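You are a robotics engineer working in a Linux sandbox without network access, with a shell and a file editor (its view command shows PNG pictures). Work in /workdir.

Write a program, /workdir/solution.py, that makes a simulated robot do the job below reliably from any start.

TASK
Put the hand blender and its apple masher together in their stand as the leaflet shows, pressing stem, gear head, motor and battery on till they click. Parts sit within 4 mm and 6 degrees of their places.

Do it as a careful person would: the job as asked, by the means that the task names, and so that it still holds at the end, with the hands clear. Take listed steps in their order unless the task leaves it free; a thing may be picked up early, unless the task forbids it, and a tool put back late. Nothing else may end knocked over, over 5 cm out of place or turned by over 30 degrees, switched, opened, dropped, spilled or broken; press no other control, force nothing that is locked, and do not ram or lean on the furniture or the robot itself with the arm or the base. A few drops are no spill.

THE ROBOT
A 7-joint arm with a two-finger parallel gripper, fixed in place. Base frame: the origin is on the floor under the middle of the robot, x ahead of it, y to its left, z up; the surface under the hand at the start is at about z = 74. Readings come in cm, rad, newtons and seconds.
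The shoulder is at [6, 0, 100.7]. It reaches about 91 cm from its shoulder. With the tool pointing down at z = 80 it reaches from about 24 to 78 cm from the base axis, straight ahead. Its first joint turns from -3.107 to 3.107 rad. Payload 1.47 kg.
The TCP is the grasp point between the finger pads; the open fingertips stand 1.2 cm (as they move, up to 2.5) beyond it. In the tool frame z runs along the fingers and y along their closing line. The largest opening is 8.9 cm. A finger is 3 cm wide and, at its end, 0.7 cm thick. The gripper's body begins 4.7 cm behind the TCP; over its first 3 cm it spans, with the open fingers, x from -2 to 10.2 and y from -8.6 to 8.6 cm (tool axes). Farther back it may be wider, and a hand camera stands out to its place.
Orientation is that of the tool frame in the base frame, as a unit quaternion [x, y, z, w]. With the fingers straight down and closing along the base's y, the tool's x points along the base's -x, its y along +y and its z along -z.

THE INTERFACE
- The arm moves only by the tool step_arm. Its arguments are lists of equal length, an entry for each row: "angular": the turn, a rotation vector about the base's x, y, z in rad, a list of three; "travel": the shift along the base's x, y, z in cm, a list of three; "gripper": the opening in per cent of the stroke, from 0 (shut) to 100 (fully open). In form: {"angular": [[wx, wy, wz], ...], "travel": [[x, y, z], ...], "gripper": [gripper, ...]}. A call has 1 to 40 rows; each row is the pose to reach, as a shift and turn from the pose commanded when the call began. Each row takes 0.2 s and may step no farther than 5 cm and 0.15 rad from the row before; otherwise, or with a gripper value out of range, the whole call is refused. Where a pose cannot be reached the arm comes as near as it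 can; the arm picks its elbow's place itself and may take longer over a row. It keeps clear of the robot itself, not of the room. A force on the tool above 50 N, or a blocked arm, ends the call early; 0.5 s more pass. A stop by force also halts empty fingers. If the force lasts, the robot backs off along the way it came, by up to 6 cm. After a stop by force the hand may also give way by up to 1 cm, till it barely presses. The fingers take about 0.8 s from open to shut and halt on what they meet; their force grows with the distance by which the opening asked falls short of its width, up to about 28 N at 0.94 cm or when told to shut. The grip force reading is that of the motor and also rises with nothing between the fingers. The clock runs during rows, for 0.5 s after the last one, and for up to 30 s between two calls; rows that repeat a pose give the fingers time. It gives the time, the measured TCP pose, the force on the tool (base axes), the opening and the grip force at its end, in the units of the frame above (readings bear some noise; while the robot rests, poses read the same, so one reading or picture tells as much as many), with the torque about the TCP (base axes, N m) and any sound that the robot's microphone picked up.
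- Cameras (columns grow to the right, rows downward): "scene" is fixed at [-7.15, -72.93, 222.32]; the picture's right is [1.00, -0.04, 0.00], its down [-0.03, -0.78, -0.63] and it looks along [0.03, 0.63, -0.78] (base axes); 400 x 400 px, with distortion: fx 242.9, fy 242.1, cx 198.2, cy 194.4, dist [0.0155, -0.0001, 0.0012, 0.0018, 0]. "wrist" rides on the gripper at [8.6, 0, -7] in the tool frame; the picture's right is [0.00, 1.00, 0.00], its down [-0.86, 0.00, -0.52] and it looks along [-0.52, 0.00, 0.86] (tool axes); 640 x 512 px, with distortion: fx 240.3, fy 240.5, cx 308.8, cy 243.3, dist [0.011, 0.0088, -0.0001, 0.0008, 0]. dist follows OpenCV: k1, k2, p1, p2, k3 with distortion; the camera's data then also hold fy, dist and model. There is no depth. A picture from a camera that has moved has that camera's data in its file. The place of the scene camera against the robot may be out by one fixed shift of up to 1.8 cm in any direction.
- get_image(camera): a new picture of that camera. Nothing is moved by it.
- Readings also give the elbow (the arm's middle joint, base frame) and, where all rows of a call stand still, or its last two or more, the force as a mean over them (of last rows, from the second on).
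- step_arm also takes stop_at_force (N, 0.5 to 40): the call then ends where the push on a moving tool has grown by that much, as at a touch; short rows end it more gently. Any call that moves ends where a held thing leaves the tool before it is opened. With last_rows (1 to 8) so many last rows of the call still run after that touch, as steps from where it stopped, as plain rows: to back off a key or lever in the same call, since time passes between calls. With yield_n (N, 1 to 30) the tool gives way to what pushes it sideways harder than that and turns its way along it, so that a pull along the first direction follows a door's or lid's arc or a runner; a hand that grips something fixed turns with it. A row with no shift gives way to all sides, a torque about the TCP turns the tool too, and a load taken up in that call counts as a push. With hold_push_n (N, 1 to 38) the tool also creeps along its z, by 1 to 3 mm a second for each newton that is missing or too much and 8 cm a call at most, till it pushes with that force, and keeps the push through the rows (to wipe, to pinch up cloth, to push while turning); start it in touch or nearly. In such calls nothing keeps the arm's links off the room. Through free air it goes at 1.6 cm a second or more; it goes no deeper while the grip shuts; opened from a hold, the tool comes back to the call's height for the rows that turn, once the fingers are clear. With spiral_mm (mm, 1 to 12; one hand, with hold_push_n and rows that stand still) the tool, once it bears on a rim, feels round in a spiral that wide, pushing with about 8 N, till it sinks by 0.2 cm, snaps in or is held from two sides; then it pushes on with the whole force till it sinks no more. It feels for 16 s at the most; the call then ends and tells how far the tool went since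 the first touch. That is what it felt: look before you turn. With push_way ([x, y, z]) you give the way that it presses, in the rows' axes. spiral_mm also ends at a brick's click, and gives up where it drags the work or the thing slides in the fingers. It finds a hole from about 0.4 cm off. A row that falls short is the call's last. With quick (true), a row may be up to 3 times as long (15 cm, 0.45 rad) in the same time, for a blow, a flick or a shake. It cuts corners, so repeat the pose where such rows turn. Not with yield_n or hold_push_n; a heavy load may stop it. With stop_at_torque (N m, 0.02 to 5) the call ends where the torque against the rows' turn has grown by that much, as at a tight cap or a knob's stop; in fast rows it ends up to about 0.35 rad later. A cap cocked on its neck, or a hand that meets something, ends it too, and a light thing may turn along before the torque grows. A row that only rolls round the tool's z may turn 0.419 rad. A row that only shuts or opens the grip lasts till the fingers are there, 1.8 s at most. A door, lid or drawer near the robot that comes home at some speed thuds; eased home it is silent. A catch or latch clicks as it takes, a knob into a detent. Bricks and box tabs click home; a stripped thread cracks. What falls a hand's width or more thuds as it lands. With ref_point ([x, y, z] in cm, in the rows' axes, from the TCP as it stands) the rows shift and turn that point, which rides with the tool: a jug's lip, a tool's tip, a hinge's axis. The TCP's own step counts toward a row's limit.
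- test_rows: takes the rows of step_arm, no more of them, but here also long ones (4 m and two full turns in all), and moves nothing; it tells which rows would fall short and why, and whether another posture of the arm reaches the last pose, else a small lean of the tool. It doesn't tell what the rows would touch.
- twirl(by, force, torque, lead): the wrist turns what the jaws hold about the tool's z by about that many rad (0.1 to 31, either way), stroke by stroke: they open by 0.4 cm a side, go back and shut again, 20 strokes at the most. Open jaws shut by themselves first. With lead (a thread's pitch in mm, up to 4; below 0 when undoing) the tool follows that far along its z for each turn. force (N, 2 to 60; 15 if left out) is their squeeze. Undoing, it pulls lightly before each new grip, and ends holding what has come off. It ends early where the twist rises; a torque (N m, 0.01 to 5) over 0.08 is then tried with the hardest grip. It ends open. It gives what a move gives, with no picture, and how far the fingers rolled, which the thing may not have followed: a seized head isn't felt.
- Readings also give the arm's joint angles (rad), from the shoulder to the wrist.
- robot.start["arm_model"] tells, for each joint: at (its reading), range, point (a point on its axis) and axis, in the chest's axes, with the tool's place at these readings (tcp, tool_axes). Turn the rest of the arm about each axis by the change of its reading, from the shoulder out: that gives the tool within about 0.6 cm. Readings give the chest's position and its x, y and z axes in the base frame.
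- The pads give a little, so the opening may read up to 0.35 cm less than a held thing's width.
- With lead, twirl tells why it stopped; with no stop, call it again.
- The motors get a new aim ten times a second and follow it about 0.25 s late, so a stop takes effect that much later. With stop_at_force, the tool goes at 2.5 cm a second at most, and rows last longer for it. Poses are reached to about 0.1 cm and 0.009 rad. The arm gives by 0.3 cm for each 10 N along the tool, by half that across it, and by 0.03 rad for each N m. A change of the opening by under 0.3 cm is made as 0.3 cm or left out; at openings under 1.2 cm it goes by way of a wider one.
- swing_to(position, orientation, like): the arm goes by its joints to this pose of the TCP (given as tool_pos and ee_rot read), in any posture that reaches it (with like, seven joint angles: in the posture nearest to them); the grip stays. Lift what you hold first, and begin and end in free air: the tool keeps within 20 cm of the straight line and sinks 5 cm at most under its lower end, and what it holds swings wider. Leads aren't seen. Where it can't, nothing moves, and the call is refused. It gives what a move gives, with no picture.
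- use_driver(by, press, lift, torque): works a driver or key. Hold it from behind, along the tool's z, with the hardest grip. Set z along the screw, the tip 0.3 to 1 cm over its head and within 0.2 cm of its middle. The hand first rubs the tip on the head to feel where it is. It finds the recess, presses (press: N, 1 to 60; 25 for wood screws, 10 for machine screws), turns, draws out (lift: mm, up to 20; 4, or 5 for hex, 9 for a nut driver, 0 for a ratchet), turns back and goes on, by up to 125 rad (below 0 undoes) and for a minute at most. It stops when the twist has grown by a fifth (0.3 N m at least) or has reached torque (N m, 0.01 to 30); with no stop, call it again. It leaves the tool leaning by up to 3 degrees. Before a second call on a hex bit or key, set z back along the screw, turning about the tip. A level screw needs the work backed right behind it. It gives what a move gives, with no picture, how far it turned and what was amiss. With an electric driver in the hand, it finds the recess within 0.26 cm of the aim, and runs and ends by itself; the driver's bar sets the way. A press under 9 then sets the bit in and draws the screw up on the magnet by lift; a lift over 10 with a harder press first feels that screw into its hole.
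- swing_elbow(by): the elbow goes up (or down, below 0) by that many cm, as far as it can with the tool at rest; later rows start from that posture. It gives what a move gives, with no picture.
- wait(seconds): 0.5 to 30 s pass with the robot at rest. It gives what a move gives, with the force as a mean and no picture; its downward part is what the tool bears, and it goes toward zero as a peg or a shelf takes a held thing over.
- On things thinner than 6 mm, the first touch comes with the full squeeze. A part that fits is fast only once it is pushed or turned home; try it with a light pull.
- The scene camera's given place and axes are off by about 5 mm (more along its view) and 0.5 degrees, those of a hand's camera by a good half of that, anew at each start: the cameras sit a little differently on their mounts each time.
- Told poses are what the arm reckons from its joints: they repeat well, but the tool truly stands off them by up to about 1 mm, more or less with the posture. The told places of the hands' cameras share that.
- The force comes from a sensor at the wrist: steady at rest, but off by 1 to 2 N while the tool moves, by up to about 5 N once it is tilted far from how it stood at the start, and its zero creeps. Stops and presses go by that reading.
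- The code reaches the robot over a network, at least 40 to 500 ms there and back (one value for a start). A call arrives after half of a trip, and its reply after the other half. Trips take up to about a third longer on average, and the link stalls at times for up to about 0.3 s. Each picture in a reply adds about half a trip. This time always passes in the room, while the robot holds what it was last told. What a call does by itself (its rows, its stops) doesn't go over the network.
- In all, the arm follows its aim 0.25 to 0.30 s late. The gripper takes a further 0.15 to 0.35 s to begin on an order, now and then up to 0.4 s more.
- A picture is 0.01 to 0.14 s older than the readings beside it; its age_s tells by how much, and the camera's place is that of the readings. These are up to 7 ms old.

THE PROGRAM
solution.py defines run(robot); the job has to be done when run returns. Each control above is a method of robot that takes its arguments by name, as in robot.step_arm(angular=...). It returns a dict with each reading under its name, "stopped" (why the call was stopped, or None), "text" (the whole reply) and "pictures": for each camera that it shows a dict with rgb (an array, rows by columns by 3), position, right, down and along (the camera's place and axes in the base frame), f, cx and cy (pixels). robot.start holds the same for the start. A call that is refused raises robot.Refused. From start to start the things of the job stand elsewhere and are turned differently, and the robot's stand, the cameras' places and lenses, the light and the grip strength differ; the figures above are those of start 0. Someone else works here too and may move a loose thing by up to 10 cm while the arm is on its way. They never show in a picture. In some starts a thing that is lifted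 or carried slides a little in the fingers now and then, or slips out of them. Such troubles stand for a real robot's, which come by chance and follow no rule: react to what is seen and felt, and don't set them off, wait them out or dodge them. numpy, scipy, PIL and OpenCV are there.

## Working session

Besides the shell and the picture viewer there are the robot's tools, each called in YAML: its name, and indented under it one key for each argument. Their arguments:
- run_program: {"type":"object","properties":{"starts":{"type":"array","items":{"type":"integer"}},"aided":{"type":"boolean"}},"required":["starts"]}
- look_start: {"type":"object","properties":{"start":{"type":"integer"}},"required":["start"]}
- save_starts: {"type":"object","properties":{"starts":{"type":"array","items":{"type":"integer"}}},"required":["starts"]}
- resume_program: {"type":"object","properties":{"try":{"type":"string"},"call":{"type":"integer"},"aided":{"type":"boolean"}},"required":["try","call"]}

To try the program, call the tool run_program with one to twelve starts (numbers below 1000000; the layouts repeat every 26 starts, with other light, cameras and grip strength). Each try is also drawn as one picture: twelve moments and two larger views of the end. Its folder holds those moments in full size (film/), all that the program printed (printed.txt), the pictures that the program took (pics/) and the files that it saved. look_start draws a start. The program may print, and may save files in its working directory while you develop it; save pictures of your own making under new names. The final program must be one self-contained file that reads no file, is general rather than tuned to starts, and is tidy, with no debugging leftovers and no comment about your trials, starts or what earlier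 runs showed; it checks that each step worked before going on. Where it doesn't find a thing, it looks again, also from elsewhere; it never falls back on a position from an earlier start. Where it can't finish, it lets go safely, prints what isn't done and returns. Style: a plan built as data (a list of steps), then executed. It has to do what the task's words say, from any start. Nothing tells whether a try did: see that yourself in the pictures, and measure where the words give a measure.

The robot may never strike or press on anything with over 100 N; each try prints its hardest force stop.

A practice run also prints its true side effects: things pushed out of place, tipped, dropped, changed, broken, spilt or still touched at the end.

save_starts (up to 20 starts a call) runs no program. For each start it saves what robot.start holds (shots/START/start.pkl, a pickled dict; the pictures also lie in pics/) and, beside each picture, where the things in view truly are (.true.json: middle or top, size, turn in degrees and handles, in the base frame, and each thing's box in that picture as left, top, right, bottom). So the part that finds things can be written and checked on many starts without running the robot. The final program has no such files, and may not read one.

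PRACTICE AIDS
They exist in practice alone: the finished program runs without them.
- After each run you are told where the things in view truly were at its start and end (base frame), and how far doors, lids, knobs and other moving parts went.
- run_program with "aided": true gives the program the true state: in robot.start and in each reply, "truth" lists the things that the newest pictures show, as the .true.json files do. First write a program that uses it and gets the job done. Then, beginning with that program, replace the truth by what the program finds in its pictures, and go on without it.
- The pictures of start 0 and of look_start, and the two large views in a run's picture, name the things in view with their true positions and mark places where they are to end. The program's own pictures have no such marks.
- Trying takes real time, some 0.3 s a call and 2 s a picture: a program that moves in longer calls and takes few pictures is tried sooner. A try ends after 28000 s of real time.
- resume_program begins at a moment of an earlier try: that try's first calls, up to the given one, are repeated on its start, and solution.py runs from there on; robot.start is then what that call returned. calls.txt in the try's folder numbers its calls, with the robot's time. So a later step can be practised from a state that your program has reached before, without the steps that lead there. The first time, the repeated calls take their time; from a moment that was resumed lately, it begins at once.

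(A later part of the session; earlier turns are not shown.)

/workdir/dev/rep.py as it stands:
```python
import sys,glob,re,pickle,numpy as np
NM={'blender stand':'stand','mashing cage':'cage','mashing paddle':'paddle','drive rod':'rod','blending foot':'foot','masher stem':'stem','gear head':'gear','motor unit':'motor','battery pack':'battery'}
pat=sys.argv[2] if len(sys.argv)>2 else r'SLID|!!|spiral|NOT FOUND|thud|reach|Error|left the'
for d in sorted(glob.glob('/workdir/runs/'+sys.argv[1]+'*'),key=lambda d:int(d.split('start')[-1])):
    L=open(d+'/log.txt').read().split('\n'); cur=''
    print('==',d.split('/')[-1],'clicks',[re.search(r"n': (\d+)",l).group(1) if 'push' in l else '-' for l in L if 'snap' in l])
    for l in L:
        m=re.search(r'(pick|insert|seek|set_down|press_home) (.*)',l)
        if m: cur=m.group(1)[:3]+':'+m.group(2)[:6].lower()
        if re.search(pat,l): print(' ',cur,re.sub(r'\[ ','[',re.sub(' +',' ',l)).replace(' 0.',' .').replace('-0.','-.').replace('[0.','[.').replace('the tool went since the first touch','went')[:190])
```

```bash
cd /workdir && cut -c1-220 runs/021_start23/log.txt | sed -n 30,130p; cat runs/021_start23/printed.txt | cut -c1-200 | head -50
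```

```text
 38  100.3  refit paddle v1 q 0.78 [ 74.99 -10.76  74.01] d [-0.01  0.01 -0.  ] err [-0.03  0.02  0.01] tilt 0.0/0 yaw 6/6.0 
 40  103.6  refit paddle v1 q 0.74 [ 74.99 -10.81  74.01] d [ 0.   -0.05 -0.  ] err [-0.03 -0.03  0.01] tilt 0.0/0 yaw 7/6.0 
 40  103.6  refit paddle v2 q 0.78 [ 74.99 -10.78  74.01] d [ 0.   -0.02 -0.  ] err [-0.03  0.    0.01] tilt 0.0/0 yaw 6/6.0 
 41  106.4  . step_ {'stop_at_force': 4.0} [75.04, -10.71, 78.27] F [0.7, -0.8, 0.6] gap 3.84  
 42  108.0  set_fingers 0.0 -> 1.68 F [0.1, -1.0, 0.5] 
 42  108.0 insert PADDLE
 44  112.0   check_hold  q 0.44 [0.09 0.   4.26] -0.1 | fit q 0.49 d [0.   0.02 0.01] -0.1 | err [-0.05  0.04  0.01] tilt 0.1/0 yaw 26/26.0 [0.5s]
 44  112.0   refit cage v1 q 0.74 [63.95 -7.89 75.37] d [-0.04 -0.07  0.  ] err [-0.05  0.01 -0.03] tilt 0.0/0 
 46  115.7   check_hold  q 0.27 [0.09 0.   4.26] -0.1 | fit q 0.44 d [-0.01  0.05 -0.04] -0.1 | err [0.09 0.05 0.02] tilt 0.2/0 yaw 27/26.0 
 46  115.7  line_up [ 64.06  -7.91  84.08 -87.17  -0.15] rel 0.0 q [-0.14  0.52  0.    1.71  0.    0.91  1.38] [1.5s]
 47  119.6  . step_ {'stop_at_force': 4.0} [63.88, -7.77, 80.09] F [-0.2, -0.4, 1.0] gap 1.68 row 12: the force on the tool changed by as much  
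 50  122.5  refit paddle v1 q 0.64 [63.81 -7.79 75.77] d [-0.07  0.06 -0.  ] err [ 0.02  0.06 -0.03] tilt 0.0/0 yaw 27/26.0 
 50  122.5 choose_grasp [ 79.83 -36.09  83.71 -34.08  30.  ] h 9.3 o 5.8 seat True q [-0.13  0.5  -0.01  1.71  0.01  0.93  1.38] 
 50  122.5 pick STEM
 52  127.1  refit stem v1 q 0.72 [ 79.99 -36.19  73.97] d [-0.05  0.04 -0.  ] err [-0.01  0.11 -0.03] tilt 0.0/0 
 54  130.0  refit stem v1 q 0.73 [ 79.96 -36.2   73.97] d [-0.03 -0.01 -0.  ] err [-0.04  0.1  -0.03] tilt 0.0/0 
 54  130.0  refit stem v2 q 0.75 [ 79.97 -36.2   73.97] d [-0.02 -0.   -0.  ] err [-0.03  0.1  -0.03] tilt 0.0/0 
 55  133.7  . step_ {'stop_at_force': 4.0} [79.8, -35.99, 83.76] F [-0.6, -0.2, 1.1] gap 5.79  
 56  135.3  set_fingers 0.0 -> 3.71 F [-0.5, -0.2, 1.1] 
 56  135.3 insert STEM
 58  140.4   check_hold  q 0.59 [-4.7   0.    8.59] 30.2 | fit q 0.70 d [0.04 0.04 0.05] 30.0 | err [-0.    0.11 -0.1 ] tilt 0.2/0 
 58  140.4   refit cage v1 q 0.70 [63.89 -7.84 75.37] d [-0.06  0.05  0.  ] err [-0.01  0.06 -0.03] tilt 0.0/0 
 60  144.1   check_hold  q 0.67 [-4.7   0.    8.59] 30.2 | fit q 0.72 d [0.   0.06 0.02] 30.2 | err [-0.03  0.04 -0.03] tilt 0.2/0 
 60  144.1  line_up [ 63.94  -7.59  89.76 -83.9   30.22] rel 0.0 q [ 0.36  0.45 -0.37  1.76 -0.46  0.96  1.75] [1.4s]
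 61  146.8  . step_ {'stop_at_force': 4.0} [63.83, -7.54, 88.25] F [0.2, -0.7, 1.9] gap 3.71 row 7: the force on the tool changed by as much a 
 62  149.4  . step_ {'hold_push_n': 18} [64.06, -7.59, 88.18] F [-3.1, -0.2, 17.2] gap 3.71  
 63  152.2  . step_ {'hold_push_n': 28} [64.16, -7.57, 87.99] F [-6.6, -0.8, 27.4] gap 3.71  {'heard': 'snap'}
 67  156.8  refit stem v1 q 0.82 [64.06 -7.83 78.37] d [-0.11  0.01  0.  ] err [-0.04  0.07 -0.03] tilt 0.0/0 
 67  156.8 choose_grasp [ 48.86 -12.09  83.84 -83.74   0.  ] h 7.85 o 3.4 seat True q [ 0.36  0.4  -0.37  1.69 -0.43  1.09  1.7 ] [2.4s]
 67  156.8 pick FIRST ROD
 69  162.2  refit holder v1 q 0.72 [ 47.92 -14.93  73.99] d [ 0.05 -0.02  0.  ] err [ 0.02 -0.03 -0.01] tilt 0.0/0 
 69  162.2  refit first rod v1 q 0.52 [ 48.92 -12.09  74.49] d [0.01 0.01 0.  ] err [ 0.03  0.01 -0.01] tilt 0.0/0 
 71  165.4  refit first rod v1 q 0.62 [ 48.91 -12.08  74.49] d [-0.01  0.01  0.  ] err [ 0.01  0.02 -0.01] tilt 0.0/0 
 71  165.4  refit holder v2 q 0.83 [ 47.92 -14.9   73.99] d [-0.    0.03  0.  ] err [ 0.02  0.   -0.01] tilt 0.0/0 
 71  165.4  refit first rod v2 q 0.64 [ 48.92 -12.09  74.49] d [-0.01 -0.03  0.  ] err [ 0.02  0.01 -0.01] tilt 0.0/0 
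 72  168.3  . step_ {'stop_at_force': 4.0} [48.98, -12.04, 83.85] F [0.0, -0.7, 0.3] gap 3.33  
 73  169.9  set_fingers 0.0 -> 1.41 F [-0.1, -0.7, 0.2] 
 73  169.9 insert FIRST ROD
 75  174.1   . step_ {} [61.88, -0.39, 93.6] F [0.0, -0.7, 0.7] gap 2.64  FORCED the held thing left the tool 
 75  174.1  !! it slipped out of the fingers
 77  176.6 seek first rod
 83  188.9   refit first rod v3 q 0.13 [64.28 -7.82 82.52] d [0.21 0.   0.  ] err [ 1.68 -8.52 12.22] tilt 0.0/87 
 83  188.9  find first rod v3 q 0.76 [58.95 -1.65 74.76] ax [ 0.83  0.56 -0.  ] err [-0.08  0.05  0.15] tilt 90.3/87 [4.3s]
 89  208.0   refit first rod v3 q 0.20 [62.76  0.88 74.  ] d [-0.02  0.04 -0.  ] err [0.16 0.18 3.7 ] tilt 0.0/87 
 89  208.0   refit first rod v3 q 0.74 [59.09 -1.84 74.76] d [ 0.13 -0.19  0.  ] err [-0.02 -0.02  0.15] tilt 90.3/87 
 89  208.0  find first rod v3 q 0.78 [58.96 -1.63 74.48] ax [0.83 0.56 0.03] err [-0.07  0.06  0.03] tilt 88.0/87 [4.1s]
 89  208.0 choose_grasp first rod NONE [1.1s]
 89  208.0 choose_grasp [ 68.45  11.74  86.5  -72.35   0.  ] h 12.05 o 6.2 seat False q [ 0.69  0.37 -0.81  1.82  0.31  1.08  2.32] [3.0s]
 89  208.0 pick FOOT
 91  220.5  refit foot v1 q 0.74 [68.49 11.74 73.98] d [ 0.04 -0.   -0.  ] err [-0.01  0.03 -0.02] tilt 0.0/0 
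 93  223.1  refit foot v1 q 0.69 [68.49 11.69 73.98] d [ 0.01 -0.04 -0.  ] err [-0.   -0.01 -0.02] tilt 0.0/0 
 93  223.1  refit foot v2 q 0.73 [68.49 11.72 73.97] d [ 0.   -0.02 -0.  ] err [-0.01  0.02 -0.03] tilt 0.0/0 
 94  226.7  . step_ {'stop_at_force': 4.0} [68.45, 11.76, 86.49] F [-0.3, -0.3, 0.3] gap 6.21  
 95  228.4  set_fingers 0.0 -> 4.08 F [-0.1, 0.0, 0.6] 
 95  228.4 set_down foot
 97  230.2  check_hold  q 0.70 [ 0.04  0.   12.52] 0.1 | fit q 0.73 d [-0.    0.04 -0.01] 0.0 | err [-0.   -0.01 -0.01] tilt 0.3/0 
 99  235.1  check_hold  q 0.69 [ 0.04  0.   12.52] 0.1 | fit q 0.70 d [ 0.    0.02 -0.03] 0.0 | err [ 0.04  0.   -0.01] tilt 0.5/1 
100  238.5  . step_ {'stop_at_force': 4.0} [50.52, 16.84, 86.51] F [-0.4, -0.5, 1.1] gap 4.08 row 10: the force on the tool changed by as much  
102  241.6 choose_grasp [ 65.56   2.79  77.12  33.79 -30.  ] h 7.85 o 3.4 seat False q [ 0.79  0.05 -0.43  2.07  0.02  1.03  1.56] [1.2s]
102  241.6 pick FIRST ROD
104  247.5  refit first rod v1 q 0.65 [59.13 -1.8  74.48] d [ 0.17 -0.17  0.  ] err [-0.    0.04  0.03] tilt 88.0/87 
106  253.3  refit first rod v1 q 0.70 [58.79 -1.52 74.48] d [-0.34  0.27 -0.  ] err [-0.18  0.07  0.03] tilt 88.0/87 
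106  253.3  refit first rod v2 q 0.62 [58.96 -1.71 74.48] d [-0.16  0.09  0.  ] err [-0.09  0.01  0.03] tilt 88.0/87 
107  256.1  . step_ {'stop_at_force': 4.0} [65.61, 2.79, 77.13] F [0.2, -0.7, 0.5] gap 3.33  
108  258.5  set_fingers 0.0 -> 1.44 F [1.2, 1.5, 0.4] 
108  258.5 set_down first rod
110  263.8  check_hold SLID q 0.54 [-5.27 -0.54  7.42] 50.8 | fit q 0.54 d [ 0.02  0.   -0.  ] 50.7 | err [-0.4  -0.06  0.07] tilt 81.1/79 [0.8s]
111  269.0  . step_ {} [48.39, 9.62, 82.76] F [0.4, -0.7, 2.3] gap 1.41 row 15: the force on the tool passed its limit at 
111  269.0  !! the arm did not get there (stopped in row 15: the force on the tool passed its limit at 50 N (the readings are from after the stop); the commanded pose is now the measured one)
111  269.0 set_down first rod
113  270.9  check_hold  q 0.00 [-5.27 -0.54  7.42] 50.8 | fit q 0.00 d [ 0.   -0.01  0.01] 50.8 |  [1.0s]
115  274.2  check_hold  q 0.01 [-5.27 -0.54  7.42] 50.8 | fit q 0.01 d [ 0.01 -0.08  0.01] 50.8 |  [1.1s]
116  276.8  . step_ {'stop_at_force': 4.0} [49.36, 11.61, 81.86] F [0.7, -0.1, 3.0] gap 1.41 row 1: the force on the tool changed by as much a 
118  279.8 seek first rod
124  293.4   refit first rod v3 q 0.00 [64.06 -7.83 82.52] d [0. 0. 0.] err [ 11.76 -10.13  12.32] tilt 0.0/87 
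124  293.4  find first rod v3 q 0.78 [48.82 -0.23 74.48] ax [0.8  0.6  0.02] err [-0.02  0.03  0.09] tilt 88.6/87 [3.0s]
130  309.8   refit first rod v3 q 0.69 [49.02 -0.44 74.49] d [ 0.2  -0.22  0.  ] err [ 0.06 -0.03  0.09] tilt 88.6/87 
130  309.8  find first rod v3 q 0.70 [49.   -0.44 74.58] ax [0.78 0.63 0.02] err [ 0.04 -0.04  0.16] tilt 88.8/87 [3.7s]
130  309.8 choose_grasp [  53.04    2.82   77.04 -141.12  -10.  ] h 4.5 o 2.7 seat False q [-0.18  0.16  0.28  2.09 -0.06  0.89 -0.51] [1.2s]
130  309.8 pick FIRST ROD
132  321.6  refit first rod v1 q 0.69 [48.99 -0.47 74.58] d [-0.01 -0.03  0.  ] err [ 0.04 -0.07  0.16] tilt 88.8/87 
134  324.8  refit first rod v1 q 0.56 [49.02 -0.36 74.58] d [ 0.03  0.11 -0.  ] err [0.08 0.02 0.16] tilt 88.8/87 
134  324.8  refit first rod v2 q 0.67 [48.97 -0.43 74.58] d [-0.02  0.04  0.  ] err [ 0.02 -0.05  0.16] tilt 88.8/87 
135  327.4  . step_ {'stop_at_force': 4.0} [52.99, 2.8, 77.06] F [0.4, 0.0, 0.6] gap 2.69  
136  329.1  set_fingers 0.0 -> 0.67 F [0.4, -0.1, 0.7] 
136  329.1 set_down first rod
138  332.6  check_hold  q 0.28 [5.51 0.   1.55] -98.8 | fit q 0.39 d [-0.    0.12 -0.  ] -98.8 | err [-0.01 -0.01  0.09] tilt 88.8/87 [0.9s]
139  341.3  . step_ {} [50.73, 11.7, 83.83] F [-0.2, -0.5, 1.6] gap 0.67 row 35: the force on the tool passed its limit at 
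139  341.3  !! the arm did not get there (stopped in row 35: the force on the tool passed its limit at 60 N (the readings are from after the stop); the commanded pose is now the measured one)
139  341.3 set_down first rod
141  343.1  check_hold  q 0.00 [5.51 0.   1.55] -98.8 | fit q 0.00 d [ 0.04 -0.05  0.04] -98.7 | err [0.01 0.05 0.13] tilt 86.8/85 
142  345.5  . step_ {} [50.57, 14.32, 84.41] F [0.4, -0.8, 1.9] gap 0.67 row 6: the force on the tool passed its limit at  
142  345.5  !! the arm did not get there (stopped in row 6: the force on the tool passed its limit at 69 N (the readings are from after the stop); the commanded pose is now the measured one)
142  345.5 set_down first rod
144  347.3  check_hold  q 0.00 [5.51 0.   1.55] -98.8 | fit q 0.00 d [-0.   -0.02 -0.  ] -98.8 | err [-0.06  0.04  0.11] tilt 87.0/85 [0.5s]
145  349.8  . step_ {} [51.09, 14.66, 84.46] F [-0.2, -1.2, 5.0] gap 0.67 row 6: the force on the tool passed its limit at  
145  349.8  !! the arm did not get there (stopped in row 6: the force on the tool passed its limit at 64 N (the readings are from after the stop); the commanded pose is now the measured one)
145  349.8 set_down first rod
147  351.7  check_hold  q 0.00 [5.51 0.   1.55] -98.8 | fit q 0.00 d [-0.01 -0.07 -0.01] -98.8 | err [-0.02  0.02  0.11] tilt 87.3/86 [0.9s]
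148  354.5  . step_ {} [50.76, 15.67, 84.46] F [0.6, -0.7, 1.3] gap 0.67 row 6: the force on the tool passed its limit at  
148  354.5  !! the arm did not get there (stopped in row 6: the force on the tool passed its limit at 52 N (the readings are from after the stop); the commanded pose is now the measured one)
first rod: it slipped out of the fingers
first rod: the arm did not get there (stopped in row 15: the force on the tool passed its limit at 50 N (the readings are from after the stop); the commanded pose is now the measured one)
first rod: the arm did not get there (stopped in row 35: the force on the tool passed its limit at 60 N (the readings are from after the stop); the commanded pose is now the measured one)
first rod: the arm did not get there (stopped in row 6: the force on the tool passed its limit at 69 N (the readings are from after the stop); the commanded pose is now the measured one)
first rod: the arm did not get there (stopped in row 6: the force on the tool passed its limit at 64 N (the readings are from after the stop); the commanded pose is now the measured one)
first rod: the arm did not get there (stopped in row 6: the force on the tool passed its limit at 52 N (the readings are from after the stop); the commanded pose is now the measured one)
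first rod: the arm did not get there (stopped in row 6: the force on the tool passed its limit at 53 N (the readings are from after the stop); the commanded pose is now the measured one)
first rod: the arm did not get there (stopped in row 4: the force on the tool passed its limit at 50 N (the readings are from after the stop); the commanded pose is now the measured one)
first rod: the arm did not get there (stopped in row 7: the force on the tool passed its limit at 52 N (the readings are from after the stop); the commanded pose is now the measured one)
first rod: the arm did not get there (stopped in row 6: the force on the tool passed its limit at 87 N (the readings are from after the stop); the commanded pose is now the measured one)
first rod: the arm did not get there (stopped in row 6: the force on the tool passed its limit at 57 N (the readings are from after the stop); the commanded pose is now the measured one)
first rod: the arm did not get there (stopped in row 6: the force on the tool passed its limit at 73 N (the readings are from after the stop); the commanded pose is now the measured one)
first rod: the arm did not get there (stopped in row 5: the force on the tool passed its limit at 50 N (the readings are from after the stop); the commanded pose is now the measured one)
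first rod: the arm did not get there (stopped in row 5: the force on the tool passed its limit at 50 N (the readings are from after the stop); the commanded pose is now the measured one)
first rod: the arm did not get there (stopped in row 4: the force on the tool passed its limit at 50 N (the readings are from after the stop); the commanded pose is now the measured one)
first rod: the arm did not get there (stopped in row 5: the force on the tool passed its limit at 68 N (the readings are from after the stop); the commanded pose is now the measured one)
first rod: the arm did not get there (stopped in row 6: the force on the tool passed its limit at 74 N (the readings are from after the stop); the commanded pose is now the measured one)
first rod: the arm did not get there (stopped in row 6: the force on the tool passed its limit at 75 N (the readings are from after the stop); the commanded pose is now the measured one)
first rod: the arm did not get there (stopped in row 6: the force on the tool passed its limit at 74 N (the readings are from after the stop); the commanded pose is now the measured one)
first rod: the arm did not get there (stopped in row 4: the force on the tool passed its limit at 50 N (the readings are from after the stop); the commanded pose is now the measured one)
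first rod: the arm did not get there (stopped in row 5: the force on the tool passed its limit at 81 N (the readings are from after the stop); the commanded pose is now the measured one)
first rod: the arm did not get there (stopped in row 4: the force on the tool passed its limit at 50 N (the readings are from after the stop); the commanded pose is now the measured one)
first rod: the arm did not get there (stopped in row 5: the force on the tool passed its limit at 50 N (the readings are from after the stop); the commanded pose is now the measured one)
first rod: the arm did not get there (stopped in row 4: the force on the tool passed its limit at 50 N (the readings are from after the stop); the commanded pose is now the measured one)
first rod: the arm did not get there (stopped in row 4: the force on the tool passed its limit at 50 N (the readings are from after the stop); the commanded pose is now the measured one)
The first rod could not be put in its place.
Not done: first rod onto stem, gear head onto stem
calls 209 t 442.8
```

View /workdir/runs/021_start23/film.png

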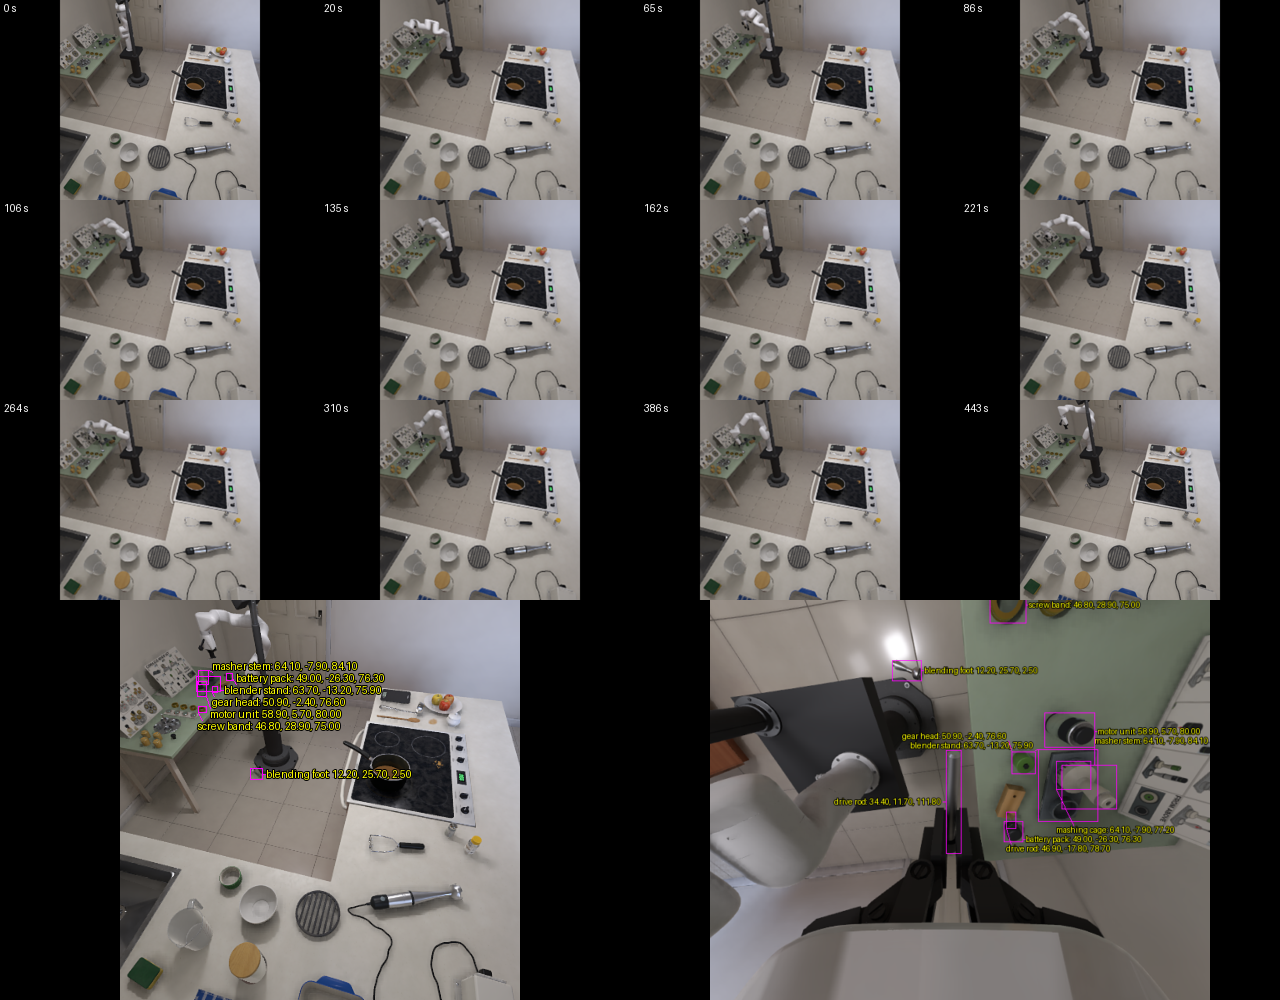

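```bash
cd /workdir && cat src/e_scene.py src/f_grasps.py
```

```text
# ---------------------------------------------------------------- the scene

TABLE_PATCH = np.array([[24.0, -48.0], [88.0, 52.0]])
MIDDLE_PATCH = np.array([[38.0, -20.0], [68.0, 28.0]])
TABLE_MIDDLE = np.r_[MIDDLE_PATCH.mean(0), TABLE]
BACK_PATCH = np.array([[55.0, -40.0], [110.0, 35.0]])
RODS = {"first rod": (3.0, 0, 0.5), "second rod": (-3.0, 0, 0.5)}  # their places in the holder
# The tilts, in degrees, at which a part comes to rest when it has fallen over.
FALLEN = {"cage": (90, 180), "paddle": (111, 180), "stem": (103,), "rod": (87,), "gear head": (90, 180),
          "foot": (95,), "motor": (90,), "battery": (90, 180)}
GONE, LIKELY, SURE = 0.15, 0.33, 0.58  # qualities of a match


def patch_around(point, radius):
    return point[:2] + np.array([[-radius], [radius]])


def right_way_round(part, views, others):
    """Of a part and the same turned end for end, the one that explains more of the edges in the views."""
    rot = part.rot @ about_y(np.pi) @ about_z(np.pi)
    twins = [replace(part), Thing(part.kind, centre_of(part) - rot @ middle_of(part.kind), rot)]
    for twin in twins:
        fit([twin], views, others, ANYHOW, reaches=(4, 3, 3, 2, 2, 2))
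    least = 0.8 * quality(twins[0], views, others)
    twins = [twin for twin in twins if quality(twin, views, others) >= least]
    best = max(twins, key=lambda twin: (edge_hits(twin, views, others) - 0.3).sum())
    return stood_up(best) if best.tilt < 3 * DEG else best


def kind_of(name):
    return "rod" if name in RODS else name


def stood_up(thing):
    """The thing made plumb, and set on the table if it is about that low."""
    height = TABLE if thing.pos[2] < TABLE + 0.5 else thing.pos[2]
    return Thing(thing.kind, np.r_[centre_of(thing)[:2], height], about_z(azimuth(thing.rot[:, 0])))


def top_of(thing):
    return np.r_[centre_of(thing)[:2], thing.cloud()[:, 2].max()]


def centre_of(thing):
    return thing.world(middle_of(thing.kind))


class Scene:
    """What is known of the things on the table."""

    def __init__(self):
        self.things = {}  # by name; neither the held part nor those that are missing
        self.last_seen = {}  # where the tops of things were when they went missing
        self.carriers = {}  # for a part, the stand or holder that it sits in and moves with
        self.bare = np.zeros(MAP.shape[:2], bool)  # where no unknown thing covers the table

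    def others(self, name=None):
        return [thing for key, thing in self.things.items() if key != name]

    def terrain(self, *without):
        clutter = widened(widened(self.bare, CELL) == 0, CELL)
        return Terrain([thing for name, thing in self.things.items() if name not in without], clutter)

    def riders(self, name):
        return [rider for rider, carrier in self.carriers.items() if carrier == name]

    def put(self, name, thing):
        for rider in self.riders(name):
            self.things[rider] = thing.absolute(self.things[name].relative(self.things[rider]))
        self.things[name] = thing
        self.bare[cells(thing.cloud()[:, None] + circle(16))] = True

    def remove(self, name):
        self.carriers.pop(name, None)
        self.last_seen[name] = top_of(self.things[name])
        return self.things.pop(name)

    def note_bare_table(self, views):
        votes = np.zeros(self.bare.shape)
        for view in views:
            where = view.index(view.project(MAP))
            votes += view.without(*self.others()).clear[where] * ((view.likeness[(*where, 0)] > 0.3) - 0.65)
        self.bare |= votes > 0

    def refit(self, name, thing, views):
        thing = replace(thing)
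        fit([thing], views, self.others(name))
        return quality(thing, views, self.others(name)), thing

    def confirm(self, name, views, least=LIKELY):
        """Refines the thing's pose, and tells whether the views bear it out."""
        was = self.things[name]
        matches = [self.refit(name, was, views)]
        if matches[0][0] < SURE:  # the fit may have caught on a neighbouring edge
            matches += [self.refit(name, replace(was, pos=was.pos + shift), views) for shift in 0.45 * circle(6)]
        match, thing = best_of(matches)
        if match >= least:
            self.put(name, thing)
        return match >= least

    def find(self, name, views, patch, fallen=False, least=LIKELY, guesses=()):
        """Searches a patch of the table for the thing, and tells whether it is there."""
        kind, others, terrain = kind_of(name), self.others(name), self.terrain(name, *self.riders(name))

        def ranked(matches):
            return best_first(match for match in matches if terrain.could_bear(match[1]))

        def search_anyhow(poses, count):
            return [self.refit(name, stood_up(thing), views) if thing.tilt < 4 * DEG else (0.95 * match, thing)
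                    for match, thing in search(kind, *poses, views, others, ANYHOW, count)]

        found = search(kind, *resting_poses(kind, patch), views, others) if kind != "rod" else []
        if fallen and kind in FALLEN:
            found += search_anyhow(resting_poses(kind, patch, (0, *FALLEN[kind]), terrain.height), 6)
            for _, thing in ranked(found)[:2]:
                found += search_anyhow(tumbled_poses(kind, centre_of(thing)), 4)
        expected = [self.refit(name, guess, views) for guess in [self.things.get(name), *guesses] if guess]
        found = [thing for match, thing in best_first(ranked(found) + expected) if match >= least]
        if found:
            self.put(name, right_way_round(found[0], views, others) if fallen and kind in FALLEN else found[0])
        return bool(found)

    def track(self, name, views):
        """Tells whether the thing is where it was or close by, and notes its place."""
        was = self.things[name]
        found = self.confirm(name, views, SURE) or self.find(name, views, patch_around(was.pos, 12))
        if was.kind not in YAWS:  # a round shape does not show how it is turned about its axis
            self.things[name].rot = tipped(was.rot, self.things[name].rot[:, 2])
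        return found

    def review(self, views, fallen=False):
        """Follows up the loose things that should be in plain sight but are not."""
        for name, thing in list(self.things.items()):
            outline = thin(thing.cloud(), 40)
            showing = [view for view in views if view.sees(outline, self.others(name)).mean() > 0.5]
            if name not in self.carriers and showing and self.refit(name, thing, showing)[0] < GONE:
                self.find(name, views, patch_around(centre_of(thing), 13), fallen)


BUTTON_HEIGHT, BAND_RADIUS = 8.3, 2.41


def button_angle(motor, view, others):
    """Where round its axis the view shows the motor's button, a light spot on a dark band; None if it does not."""
    angles = azimuth(motor.local(view.eye)) + np.arange(-50, 51) * DEG

    def lightness(size, radius):
        """The lightness round a circle on the band at each of the angles, and whether that is in sight."""
        across, up, _ = size * circle(12).T
        around = angles[:, None] + across / BAND_RADIUS
        points = np.dstack([radius * np.cos(around), radius * np.sin(around), 0 * around + BUTTON_HEIGHT + up])
        points = motor.world(points)
        seen = view.sees(points.reshape(-1, 3), [motor, *others]).reshape(around.shape).mean(1) > 0.8
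        return np.log(view.sample(view.project(points)).mean(2).clip(0) + 8), seen

    (spot, spot_seen), (band, band_seen) = lightness(0.65, BAND_RADIUS + 0.1), lightness(1.15, BAND_RADIUS)
    contrast = (spot.mean(1) - spot.std(1) - band.mean(1)) * (spot_seen & band_seen)
    return angles[contrast > 0.5 * contrast.max()].mean() if contrast.max() > 0.15 else None


# ---------------------------------------------------------------- grasps

@dataclass(frozen=True)
class Grip:
    height: float  # the place on the part's axis that the pads take
    width: float
    bite: float  # how far the fingertips should reach past that place
    cost: float = 0.0
    firm: bool = True  # whether it serves to seat the part, or only to move it

    def gap(self, play):
        return min(self.width + play, STROKE)


GRIPS = {
    "cage": [Grip(2.9, 8.0, 1.1), Grip(1.8, 8.0, 1.1, 2), Grip(0.8, 8.0, 1.1, 2)],
    "paddle": [Grip(2.7, 1.8, 0.95), Grip(3.1, 1.8, 0.95, 2), Grip(0.7, 5.3, 0.5, 20, False)],
    "stem": [Grip(9.3, 3.8, 1.9), Grip(5.5, 3.25, 1.5, 15, False), Grip(0.8, 8.0, 1.1, 25, False)],
    "rod": [Grip(7.85, 1.36, 1.0), Grip(4.5, 0.66, 0.4, 20, False), Grip(1.5, 0.66, 0.4, 25, False)],
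    "gear head": [Grip(3.2, 4.34, 1.6), Grip(1.4, 4.34, 1.6, 2)],
    "foot": [Grip(12.05, 4.18, 1.9), Grip(5.6, 2.35, 1.5, 15, False), Grip(0.8, 6.0, 1.5, 25, False)],
    "motor": [Grip(8.6, 4.82, 1.7), Grip(10.2, 4.82, 1.7, 4), Grip(5, 4.82, 1.7, 2), Grip(2, 4.82, 1.7, 15, False)],
    "battery": [Grip(3.0, 4.76, 1.4), Grip(1.4, 4.76, 1.4, 2)],
}
AMPLE_PLAY, TIGHT_PLAY = 2.0, 1.0  # of the open fingers round a part
# The leans, in degrees, from which the parts safely drop back on their bases.
RIGHTS_ITSELF = {"cage": 30, "paddle": 30, "stem": 12, "gear head": 18, "foot": 8, "motor": 8, "battery": 18}
# The turns, in degrees, after which the parts that are not round look the same again.
PERIODS = {"paddle": 120, "motor": 360}
PITCHES, UPRIGHT_PITCHES = np.arange(-70, 91, 10) * DEG, np.array([0, 15, 30, 40]) * DEG
SHOVE_PITCHES = np.array([-30, -12, 0, 25, 45]) * DEG
SHUT_TIPS = Box((-1.5, -0.8, fingertip(0) - 0.5), (1.5, 0.8, fingertip(0)))
TURNING_COST = 0.25  # for each rad of heading
# The angles, in degrees, by which a part may have turned between the pads.
SLIGHT_TURNS, SWINGS = spread(-7.5, 7.5, 1.5), np.r_[-88:-12:4, -12:12:1.5, 12:89:4]


@dataclass(frozen=True)
class Grasp:
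    grip: Grip
    pose: np.ndarray
    opening: float
    for_seat: bool  # or else to set the part down elsewhere first


def unwound(headings, points):
    """The same headings, less the whole turns that do not suit the arm at those points."""
    return bearing(points) + wrap(headings - bearing(points))


def headings_at(point, through):
    """Headings all round, one of them the given one."""
    return unwound(through + np.arange(24) * 15 * DEG, point)


def tool_at(pose):
    return Thing("tool", pose[:3], attitude(pose))


def untouchable(kind, button_known):
    """The points of a part that the hand must stay off, with a guard over the motor's button."""
    points = thin(surface_of(kind)[0], 700)
    if kind != "motor":
        return points
    guard = (BAND_RADIUS + 0.3) * circle(72)
    if button_known:
        guard = guard[np.abs(azimuth(guard) + np.pi / 2) < 36 * DEG]
    return np.vstack([points] + [guard + (BUTTON_HEIGHT + z) * UP for z in (-1, 0, 1)])


def grasp_poses(part, grip):
    """The poses in which the tool might take the part, and what speaks against each."""
    if np.sin(part.tilt) < np.sin(8 * DEG):
        headings, offsets = headings_at(part.pos, bearing(part.pos) + 7 * DEG), [0]
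    else:
        headings, offsets = headings_at(part.pos, azimuth(part.rot[:, 2]))[::12], [0, -1.1, 1.1]
    pitches = UPRIGHT_PITCHES if part.tilt < 8 * DEG else PITCHES
    share, offset, heading, pitch = np.array(list(product((1, 0.65, 0.4), offsets, headings, pitches))).T
    poses = np.c_[np.tile(part.world(grip.height * UP), (len(share), 1)), heading, pitch]
    on_pad = np.c_[offset, 0 * offset, fingertip(grip.width) - share * grip.bite]
    poses[:, :3] -= np.einsum("nij,nj->ni", attitude(poses), on_pad)
    return poses, grip.cost + 8 * (1 - share) + 3 * np.abs(offset)


def is_clean(in_hand, grip, button_known):
    """Whether nothing but the pads would touch a part that is held like this."""
    points = in_hand.world(untouchable(in_hand.kind, button_known))
    boxes = HAND + finger_boxes(grip.gap(0.3)) + finger_boxes(grip.gap(AMPLE_PLAY))
    return not any(box.contains(points + shift * UP).any() for box in boxes for shift in (0, -0.2))


def holding_poses(in_hand, place, headings, lean=0.0):
    """The tool's poses that bring the held part's underside to a place, its top leaning toward the heading."""
    pitch = wrap(np.arctan2(in_hand.rot[0, 2], -in_hand.rot[2, 2]) - lean)
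    poses = np.c_[np.zeros((len(headings), 3)), headings, np.full(len(headings), pitch)]
    poses[:, :3] = place - attitude(poses) @ in_hand.pos
    return poses


def cheapest(options):
    """The choice that costs least among pairs of a cost and a choice; None if there are none."""
    return min(options, key=itemgetter(0))[1] if options else None


def shunning(poses, failed):
    """A cost for being close to poses that have not worked."""
    return sum(6 * np.exp(-(distance(poses, pose) / 5) ** 2) for pose in failed)


class Planner:
    """Weighs the ways to take a part and to put it down."""

    def __init__(self, arm, terrain):
        self.arm, self.terrain = arm, terrain

    def cost(self, poses, cloud):
        """What speaks against each of the poses."""
        pitch = poses[:, 4]
        cost = np.where((pitch < PITCHES[0]) | (pitch > PITCHES[-1]), np.inf, 1.5 * np.abs(pitch) + pitch ** 2)
        for measure in (partial(self.terrain.tightness, cloud=cloud), self.arm.strain):
            left = np.isfinite(cost)
            if left.any():
                cost[left] += measure(poses[left])
        return cost

    def seating(self, in_hand, grip, start, seat, slack):
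        """The cost, heading and height of release of the best way to bring the held part to its seat."""
        level = tool_at(holding_poses(in_hand, seat.pos, [0.0])[0]).absolute(in_hand)
        as_shown = azimuth(seat.rot[:, 0]) - azimuth(level.rot[:, 0])
        headings = headings_at(seat.pos, as_shown)
        poses = holding_poses(in_hand, seat.pos, headings)
        unlike = np.abs(wrap(headings - as_shown, PERIODS.get(in_hand.kind, 1) * DEG)) > DEG
        turning = 8 * unlike + TURNING_COST * np.abs(headings - start[3])
        cloud = hand_cloud(grip.width, grip.gap(TIGHT_PLAY))
        options = []
        for height in spread(0, slack, 0.6):
            options += zip(self.cost(raised(poses, height), cloud) + turning + 3 * height, headings, repeat(height))
        return min(options)

    def rests(self, kind, near, shun):
        """Ways to leave a part on a free spot of the table, upright or else lying handily.

        Each is a row: the place of its underside, the way it leans, its lean and what speaks against it.
        """
        leans = {FALLEN[kind][0]: 20, 55: 55, **({0: 0, RIGHTS_ITSELF[kind]: 4} if kind in RIGHTS_ITSELF else {})}
        grip, rows = GRIPS[kind][0], []
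        for rank, spot in enumerate(self.terrain.free_spots(near, shun)):
            ways = headings_at(spot, bearing(spot))[::2]
            necks = spot + about_z(ways) @ [grip.height - middle_of(kind)[2], 0, 4]
            regrasps = np.vstack([np.c_[necks, unwound(ways + turned, spot), 0 * ways + pitch]
                                  for turned, pitch in [(0, -40 * DEG), (np.pi, 40 * DEG)]])
            awkward = self.cost(regrasps, hand_cloud(grip.gap(AMPLE_PLAY))).reshape(2, -1).min(0).clip(0, 30)
            for lean, cost in leans.items():
                rot = about_y(lean * DEG)
                shift = np.r_[-(rot @ middle_of(kind))[:2], -(surface_of(kind)[0] @ rot[2]).min() if lean else 0]
                rows.append(np.c_[spot + about_z(ways) @ shift, ways, 0 * ways + lean * DEG,
                                  cost + 0.3 * rank + awkward * (lean > 45)])
        return np.vstack(rows)

    def setting_down(self, in_hand, grip, start, rests):
        """The cost and pose of the best way to bring the held part to one of the rests."""
        places, (ways, leans, costs) = rests[:, :3], rests[:, 3:].T
        poses = np.vstack([holding_poses(in_hand, places, unwound(ways + turned, places), side * leans)
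                           for turned, side in [(0, 1), (np.pi, -1)]])
        costs = self.cost(poses, hand_cloud(grip.width, grip.gap(AMPLE_PLAY))) + np.tile(costs, 2)
        costs += TURNING_COST * np.abs(poses[:, 3] - start[3])
        return costs.min(), poses[costs.argmin()]

    def best_grasp(self, part, button_known, failed, onward, for_seat):
        """The best grasp that is unlike the failed ones; onward gives the cost of putting the part down again."""
        candidates, options = [], []
        for grip in (grip for grip in GRIPS[part.kind] if grip.firm or not for_seat):
            poses, cost = grasp_poses(part, grip)
            cost += TURNING_COST * np.abs(poses[:, 3] - self.arm.pose[3]) + shunning(poses, failed)
            gaps = np.array([grip.gap(AMPLE_PLAY), grip.gap(TIGHT_PLAY)])
            costs = np.array([self.cost(poses, hand_cloud(grip.width, gap)) for gap in gaps]).T
            costs += np.roll([0, 4], len(failed))
            candidates += zip(cost + costs.min(1), repeat(grip), poses, gaps[costs.argmin(1)])
        for cost, grip, pose, gap in sorted(candidates, key=itemgetter(0)):
            if cost >= min(map(itemgetter(0), options), default=np.inf) or len(options) > 60:
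                break
            in_hand = tool_at(pose).relative(part)
            total = cost + onward(in_hand, grip, pose)[0] if is_clean(in_hand, grip, button_known) else np.inf
            if np.isfinite(total):
                options.append((total, Grasp(grip, pose, gap, for_seat)))
        return cheapest(options)

    def strokes(self, part, way, length):
        """Paths on which the shut fingers push the part that way and that far, each as four poses."""
        axes, centre = about_z(way), centre_of(part)
        body = (part.cloud() - centre) @ axes
        asides = spread(body[:, 1].min() - 1, body[:, 1].max() + 1, 1.2)
        aside, heading, pitch = np.array(list(product(asides, way + np.arange(8) * 45 * DEG, SHOVE_PITCHES))).T
        poses = np.c_[np.zeros((len(aside), 3)), unwound(heading, centre), pitch]
        tips = SHUT_TIPS.corners @ attitude(poses).transpose(0, 2, 1) @ axes + np.outer(aside, [0, 1, 0])[:, None]
        low, high = tips.min(1), tips.max(1)
        met = (body[:, 1] > low[:, 1:2] + 0.2) & (body[:, 1] < high[:, 1:2] - 0.2)
        rear = np.where(met, body[:, 0], body[:, 0].max()).min(1)
        poses[:, :3] = centre + np.c_[rear - high[:, 0] - 0.6, aside, TABLE - centre[2] - low[:, 2]] @ axes.T
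        paths = poses[met.mean(1) > 0.12, None] + np.outer(np.linspace(0, length + 1, 4), np.r_[axes[:, 0], 0, 0])
        lift = 0.2 - self.terrain.headroom(paths.reshape(-1, 5), hand_cloud(0))[:, 0].reshape(-1, 4).min(1)
        return raised(paths, lift[:, None])[TABLE + lift < centre[2]]

    def best_shove(self, part, failed):
        """The best path for pushing a hemmed-in part to where it can be taken; None if there is none."""
        options, itself = [], Terrain([part], self.terrain.clutter)
        for way, length in product(azimuth(part.rot[:, 2]) + np.arange(12) * 30 * DEG, (3, 6, 10)):
            ahead, across, _ = about_z(way).T
            if self.terrain.lets_pass(part.cloud() + spread(ahead, length * ahead, 1)[:, None]):
                paths = self.strokes(part, way, length)
                paths = paths[np.isfinite(itself.tightness(paths[:, 0], hand_cloud(0)))]
                costs = (self.cost(paths.reshape(-1, 5), hand_cloud(0)).reshape(-1, 4).max(1)
                         + 3 * np.abs((paths[:, 0, :3] - centre_of(part)) @ across) + shunning(paths[:, 0], failed)
                         + min(self.awkwardness(replace(part, pos=part.pos + length * ahead)) + 0.4 * length, 30))
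                options += [(cost, path) for cost, path in zip(costs, paths) if np.isfinite(cost)]
        return cheapest(options)

    def awkwardness(self, part):
        """The least cost of getting the open fingers round the part."""
        grip = GRIPS[part.kind][0]
        poses, costs = grasp_poses(part, grip)
        return (costs + self.cost(poses, hand_cloud(grip.width, grip.gap(TIGHT_PLAY)))).min()


def clamped(in_hand):
    """Where the closing pads bring a part: its axis goes into the plane midway between them."""
    return Thing(in_hand.kind, in_hand.pos * [1, 0, 1], tipped(in_hand.rot, in_hand.rot[:, 2] * [1, 0, 1]))


def measure_hold(was, grip, views):
    """The pose of a held part in the tool's axes: as it was, unless the views show that it has slid or swung."""
    pads = (fingertip(grip.width) - grip.bite) * UP
    down = was.rot[:, 2] * np.sign(was.rot[2, 2])

    def settled(pos, rot):
        # Short steps keep the fit from wandering along the line of sight, where one picture says little.
        thing = Thing(was.kind, pos, rot)
        for reach in (3, 3, 3, 2, 2, 2):
            fit([thing], views, doubt=(0.02, 0.02, 0.04, 0.003, 0.004, 0.02), reaches=[reach], pivot=pads)
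        return agreement(thing, views), thing

    def slid():
        return [settled(was.pos + z * down, was.rot) for z in spread(-0.9, 2.4, 0.3)]

    def swung(shifts, cants, swings):
        x, z, cant, swing = np.array(list(product(shifts, spread(-1, 2.5, 0.25), cants, swings))).T
        turns = turn(np.c_[cant, swing, 0 * x] * DEG)
        pos, rot = turns @ (was.pos - pads) + pads + np.c_[x, 0 * x, z], turns @ was.rot
        return [settled(pos[i], rot[i]) for i in np.argsort(-resemblance(was.kind, pos, rot, views))[:9:3]]

    nudges = 0.12 * np.vstack([np.zeros(3), np.eye(3), -np.eye(3)])
    match, now = max(settled(was.pos + nudge, was.rot)[0] for nudge in nudges), was
    for explain, enough, margin in [(slid, 0.7, 0.06),
                                    (partial(swung, [-0.3, 0, 0.3], SLIGHT_TURNS, SLIGHT_TURNS), 0.56, 0.1),
                                    (partial(swung, [0], [0], SWINGS), 0.5, 0.13),
                                    (partial(swung, [-0.8, -0.4, 0.4, 0.8], [0], SWINGS), 0.4, 0.15)]:
        if match < enough:
            other = best_of(explain())
            if other[0] > max(match + margin, 0.4):
                match, now = other
    return now
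```

```bash
cd /workdir && cat dev/drop.py dev/short.py dev/r.sh; grep -n "out of reach" -B6 -A6 runs/021_start17/log.txt | cut -c1-200 | head -60; cat runs/021_start17/printed.txt | cut -c1-150
```

```text
# ---- dev only: lets parts go at a random moment of their first carry, to practise recovery
_rng=np.random.default_rng(); _left={}; _P=dict(cage=.5,paddle=.5,stem=.5,rod=.25,foot=.4,motor=.3,battery=.3)
def _hook(r,k,kw):
    j=_D.job
    if k!='step_arm' or not j.held or not j.arm.held_width or 'hold_push_n' in kw: return
    if j.held not in _left: _left[j.held]=_rng.integers(2,22) if _rng.random()<_P.get(j.in_hand.kind,.7) else 10**6
    n=len(kw['travel']); at=_left[j.held]
    if at>=n: _left[j.held]-=n; return
    _left[j.held]=10**6; m=min(n,at+3); g=min(100,(j.arm.gap+1.2)/8.9*100)
    r.step_arm(travel=kw['travel'][:m],angular=kw['angular'][:m],gripper=[0]*at+[g]*(m-at)); _D.n+=1
    z=[[0,0,0]]*2; o=r.step_arm(travel=z,angular=z,gripper=[g,g]); o['stopped']='row 1 of 1: FORCED the held thing left the tool'
    return o
_D.hook=_hook
_P.update({k:0 for k in GRIPS}); _P.update({'rod':1,'gear head':1}); del PLAN[5:]
python3 /workdir/dev/rep.py $1 'find.* v[369] |choose.*False|NONE|best_shove|SLID|spiral|!! [^i]|!! it [^s]|NOT F|Error' | awk '!/^  .? ?[0-9]/' | sed 's/ q \[.*\] \[/ [/; s/yaw [-0-9]*\/[-0-9.]*//; s/| fit q[^|]*//' | cut -c1-150 | awk '{k=$1 $4 $5; c[k]++; if(c[k]<=4 || /==/) print; if(/==/) delete c}'
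120-245  700.7   refit first rod v3 q 0.00 [45.14 -7.76 82.53] d [0. 0. 0.] err [12.84  1.84  8.13] tilt 0.0/5 
121-245  700.7  find first rod v3 NOT FOUND [2.4s]
122-257  725.3   refit first rod v9 q 0.16 [45.05 -7.96 82.53] d [-0.09 -0.2  -0.  ] err [12.75  1.64  8.13] tilt 0.0/5 
123-257  725.3  find first rod v9 NOT FOUND [10.9s]
124-269  760.9   refit first rod v12 q 0.14 [45.15 -7.98 82.52] d [ 0.01 -0.22 -0.  ] err [12.85  1.62  8.12] tilt 0.0/5 
125-269  760.9  find first rod v12 q 0.35 [ 49.48 -19.79  75.36] ax [-0.04  1.    0.03] err [17.22  0.31  0.86] tilt 88.4/0 [14.9s]
126:270  779.9  . step_ {} [35.84, 17.7, 94.98] F [0.1, 0.4, -0.1] gap 8.87  {'out of reach, approached as far as the arm can': "row 5 (row 5: the arm would meet the robot's body; short by 2.0 cm and 
127:270  779.9  !! the arm did not get there (out of reach)
128-272  786.5 . swing {} [35.96, 17.72, 103.69] F [-0.3, 0.1, 0.0] gap 8.87  
129-272  786.5 choose_grasp first rod NONE [0.8s]
130-272  786.5 shove first rod
131-272  786.5  best_shove [ 48.81 -21.04  77.95 -27.84 -12.  ] by [1.87 3.54] [3.6s]
132-273  793.4  set_fingers 0.0 -> 0.0 F [-0.3, 0.2, -0.2] 
133-275  801.0  . step_ {'stop_at_force': 4.0} [48.75, -21.13, 77.93] F [-0.5, 0.2, 0.0] gap 0.0  
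first rod: it slipped out of the fingers
first rod: the first rod is nowhere to be seen
first rod: the hand cannot get at it
first rod: the first rod is nowhere to be seen
first rod: the first rod is nowhere to be seen
first rod: the first rod is nowhere to be seen
first rod: the first rod is nowhere to be seen
first rod: the arm did not get there (out of reach)
first rod: the first rod is nowhere to be seen
The first rod could not be put in its place.
Not done: first rod onto stem, gear head onto stem
calls 308 t 901.2
```

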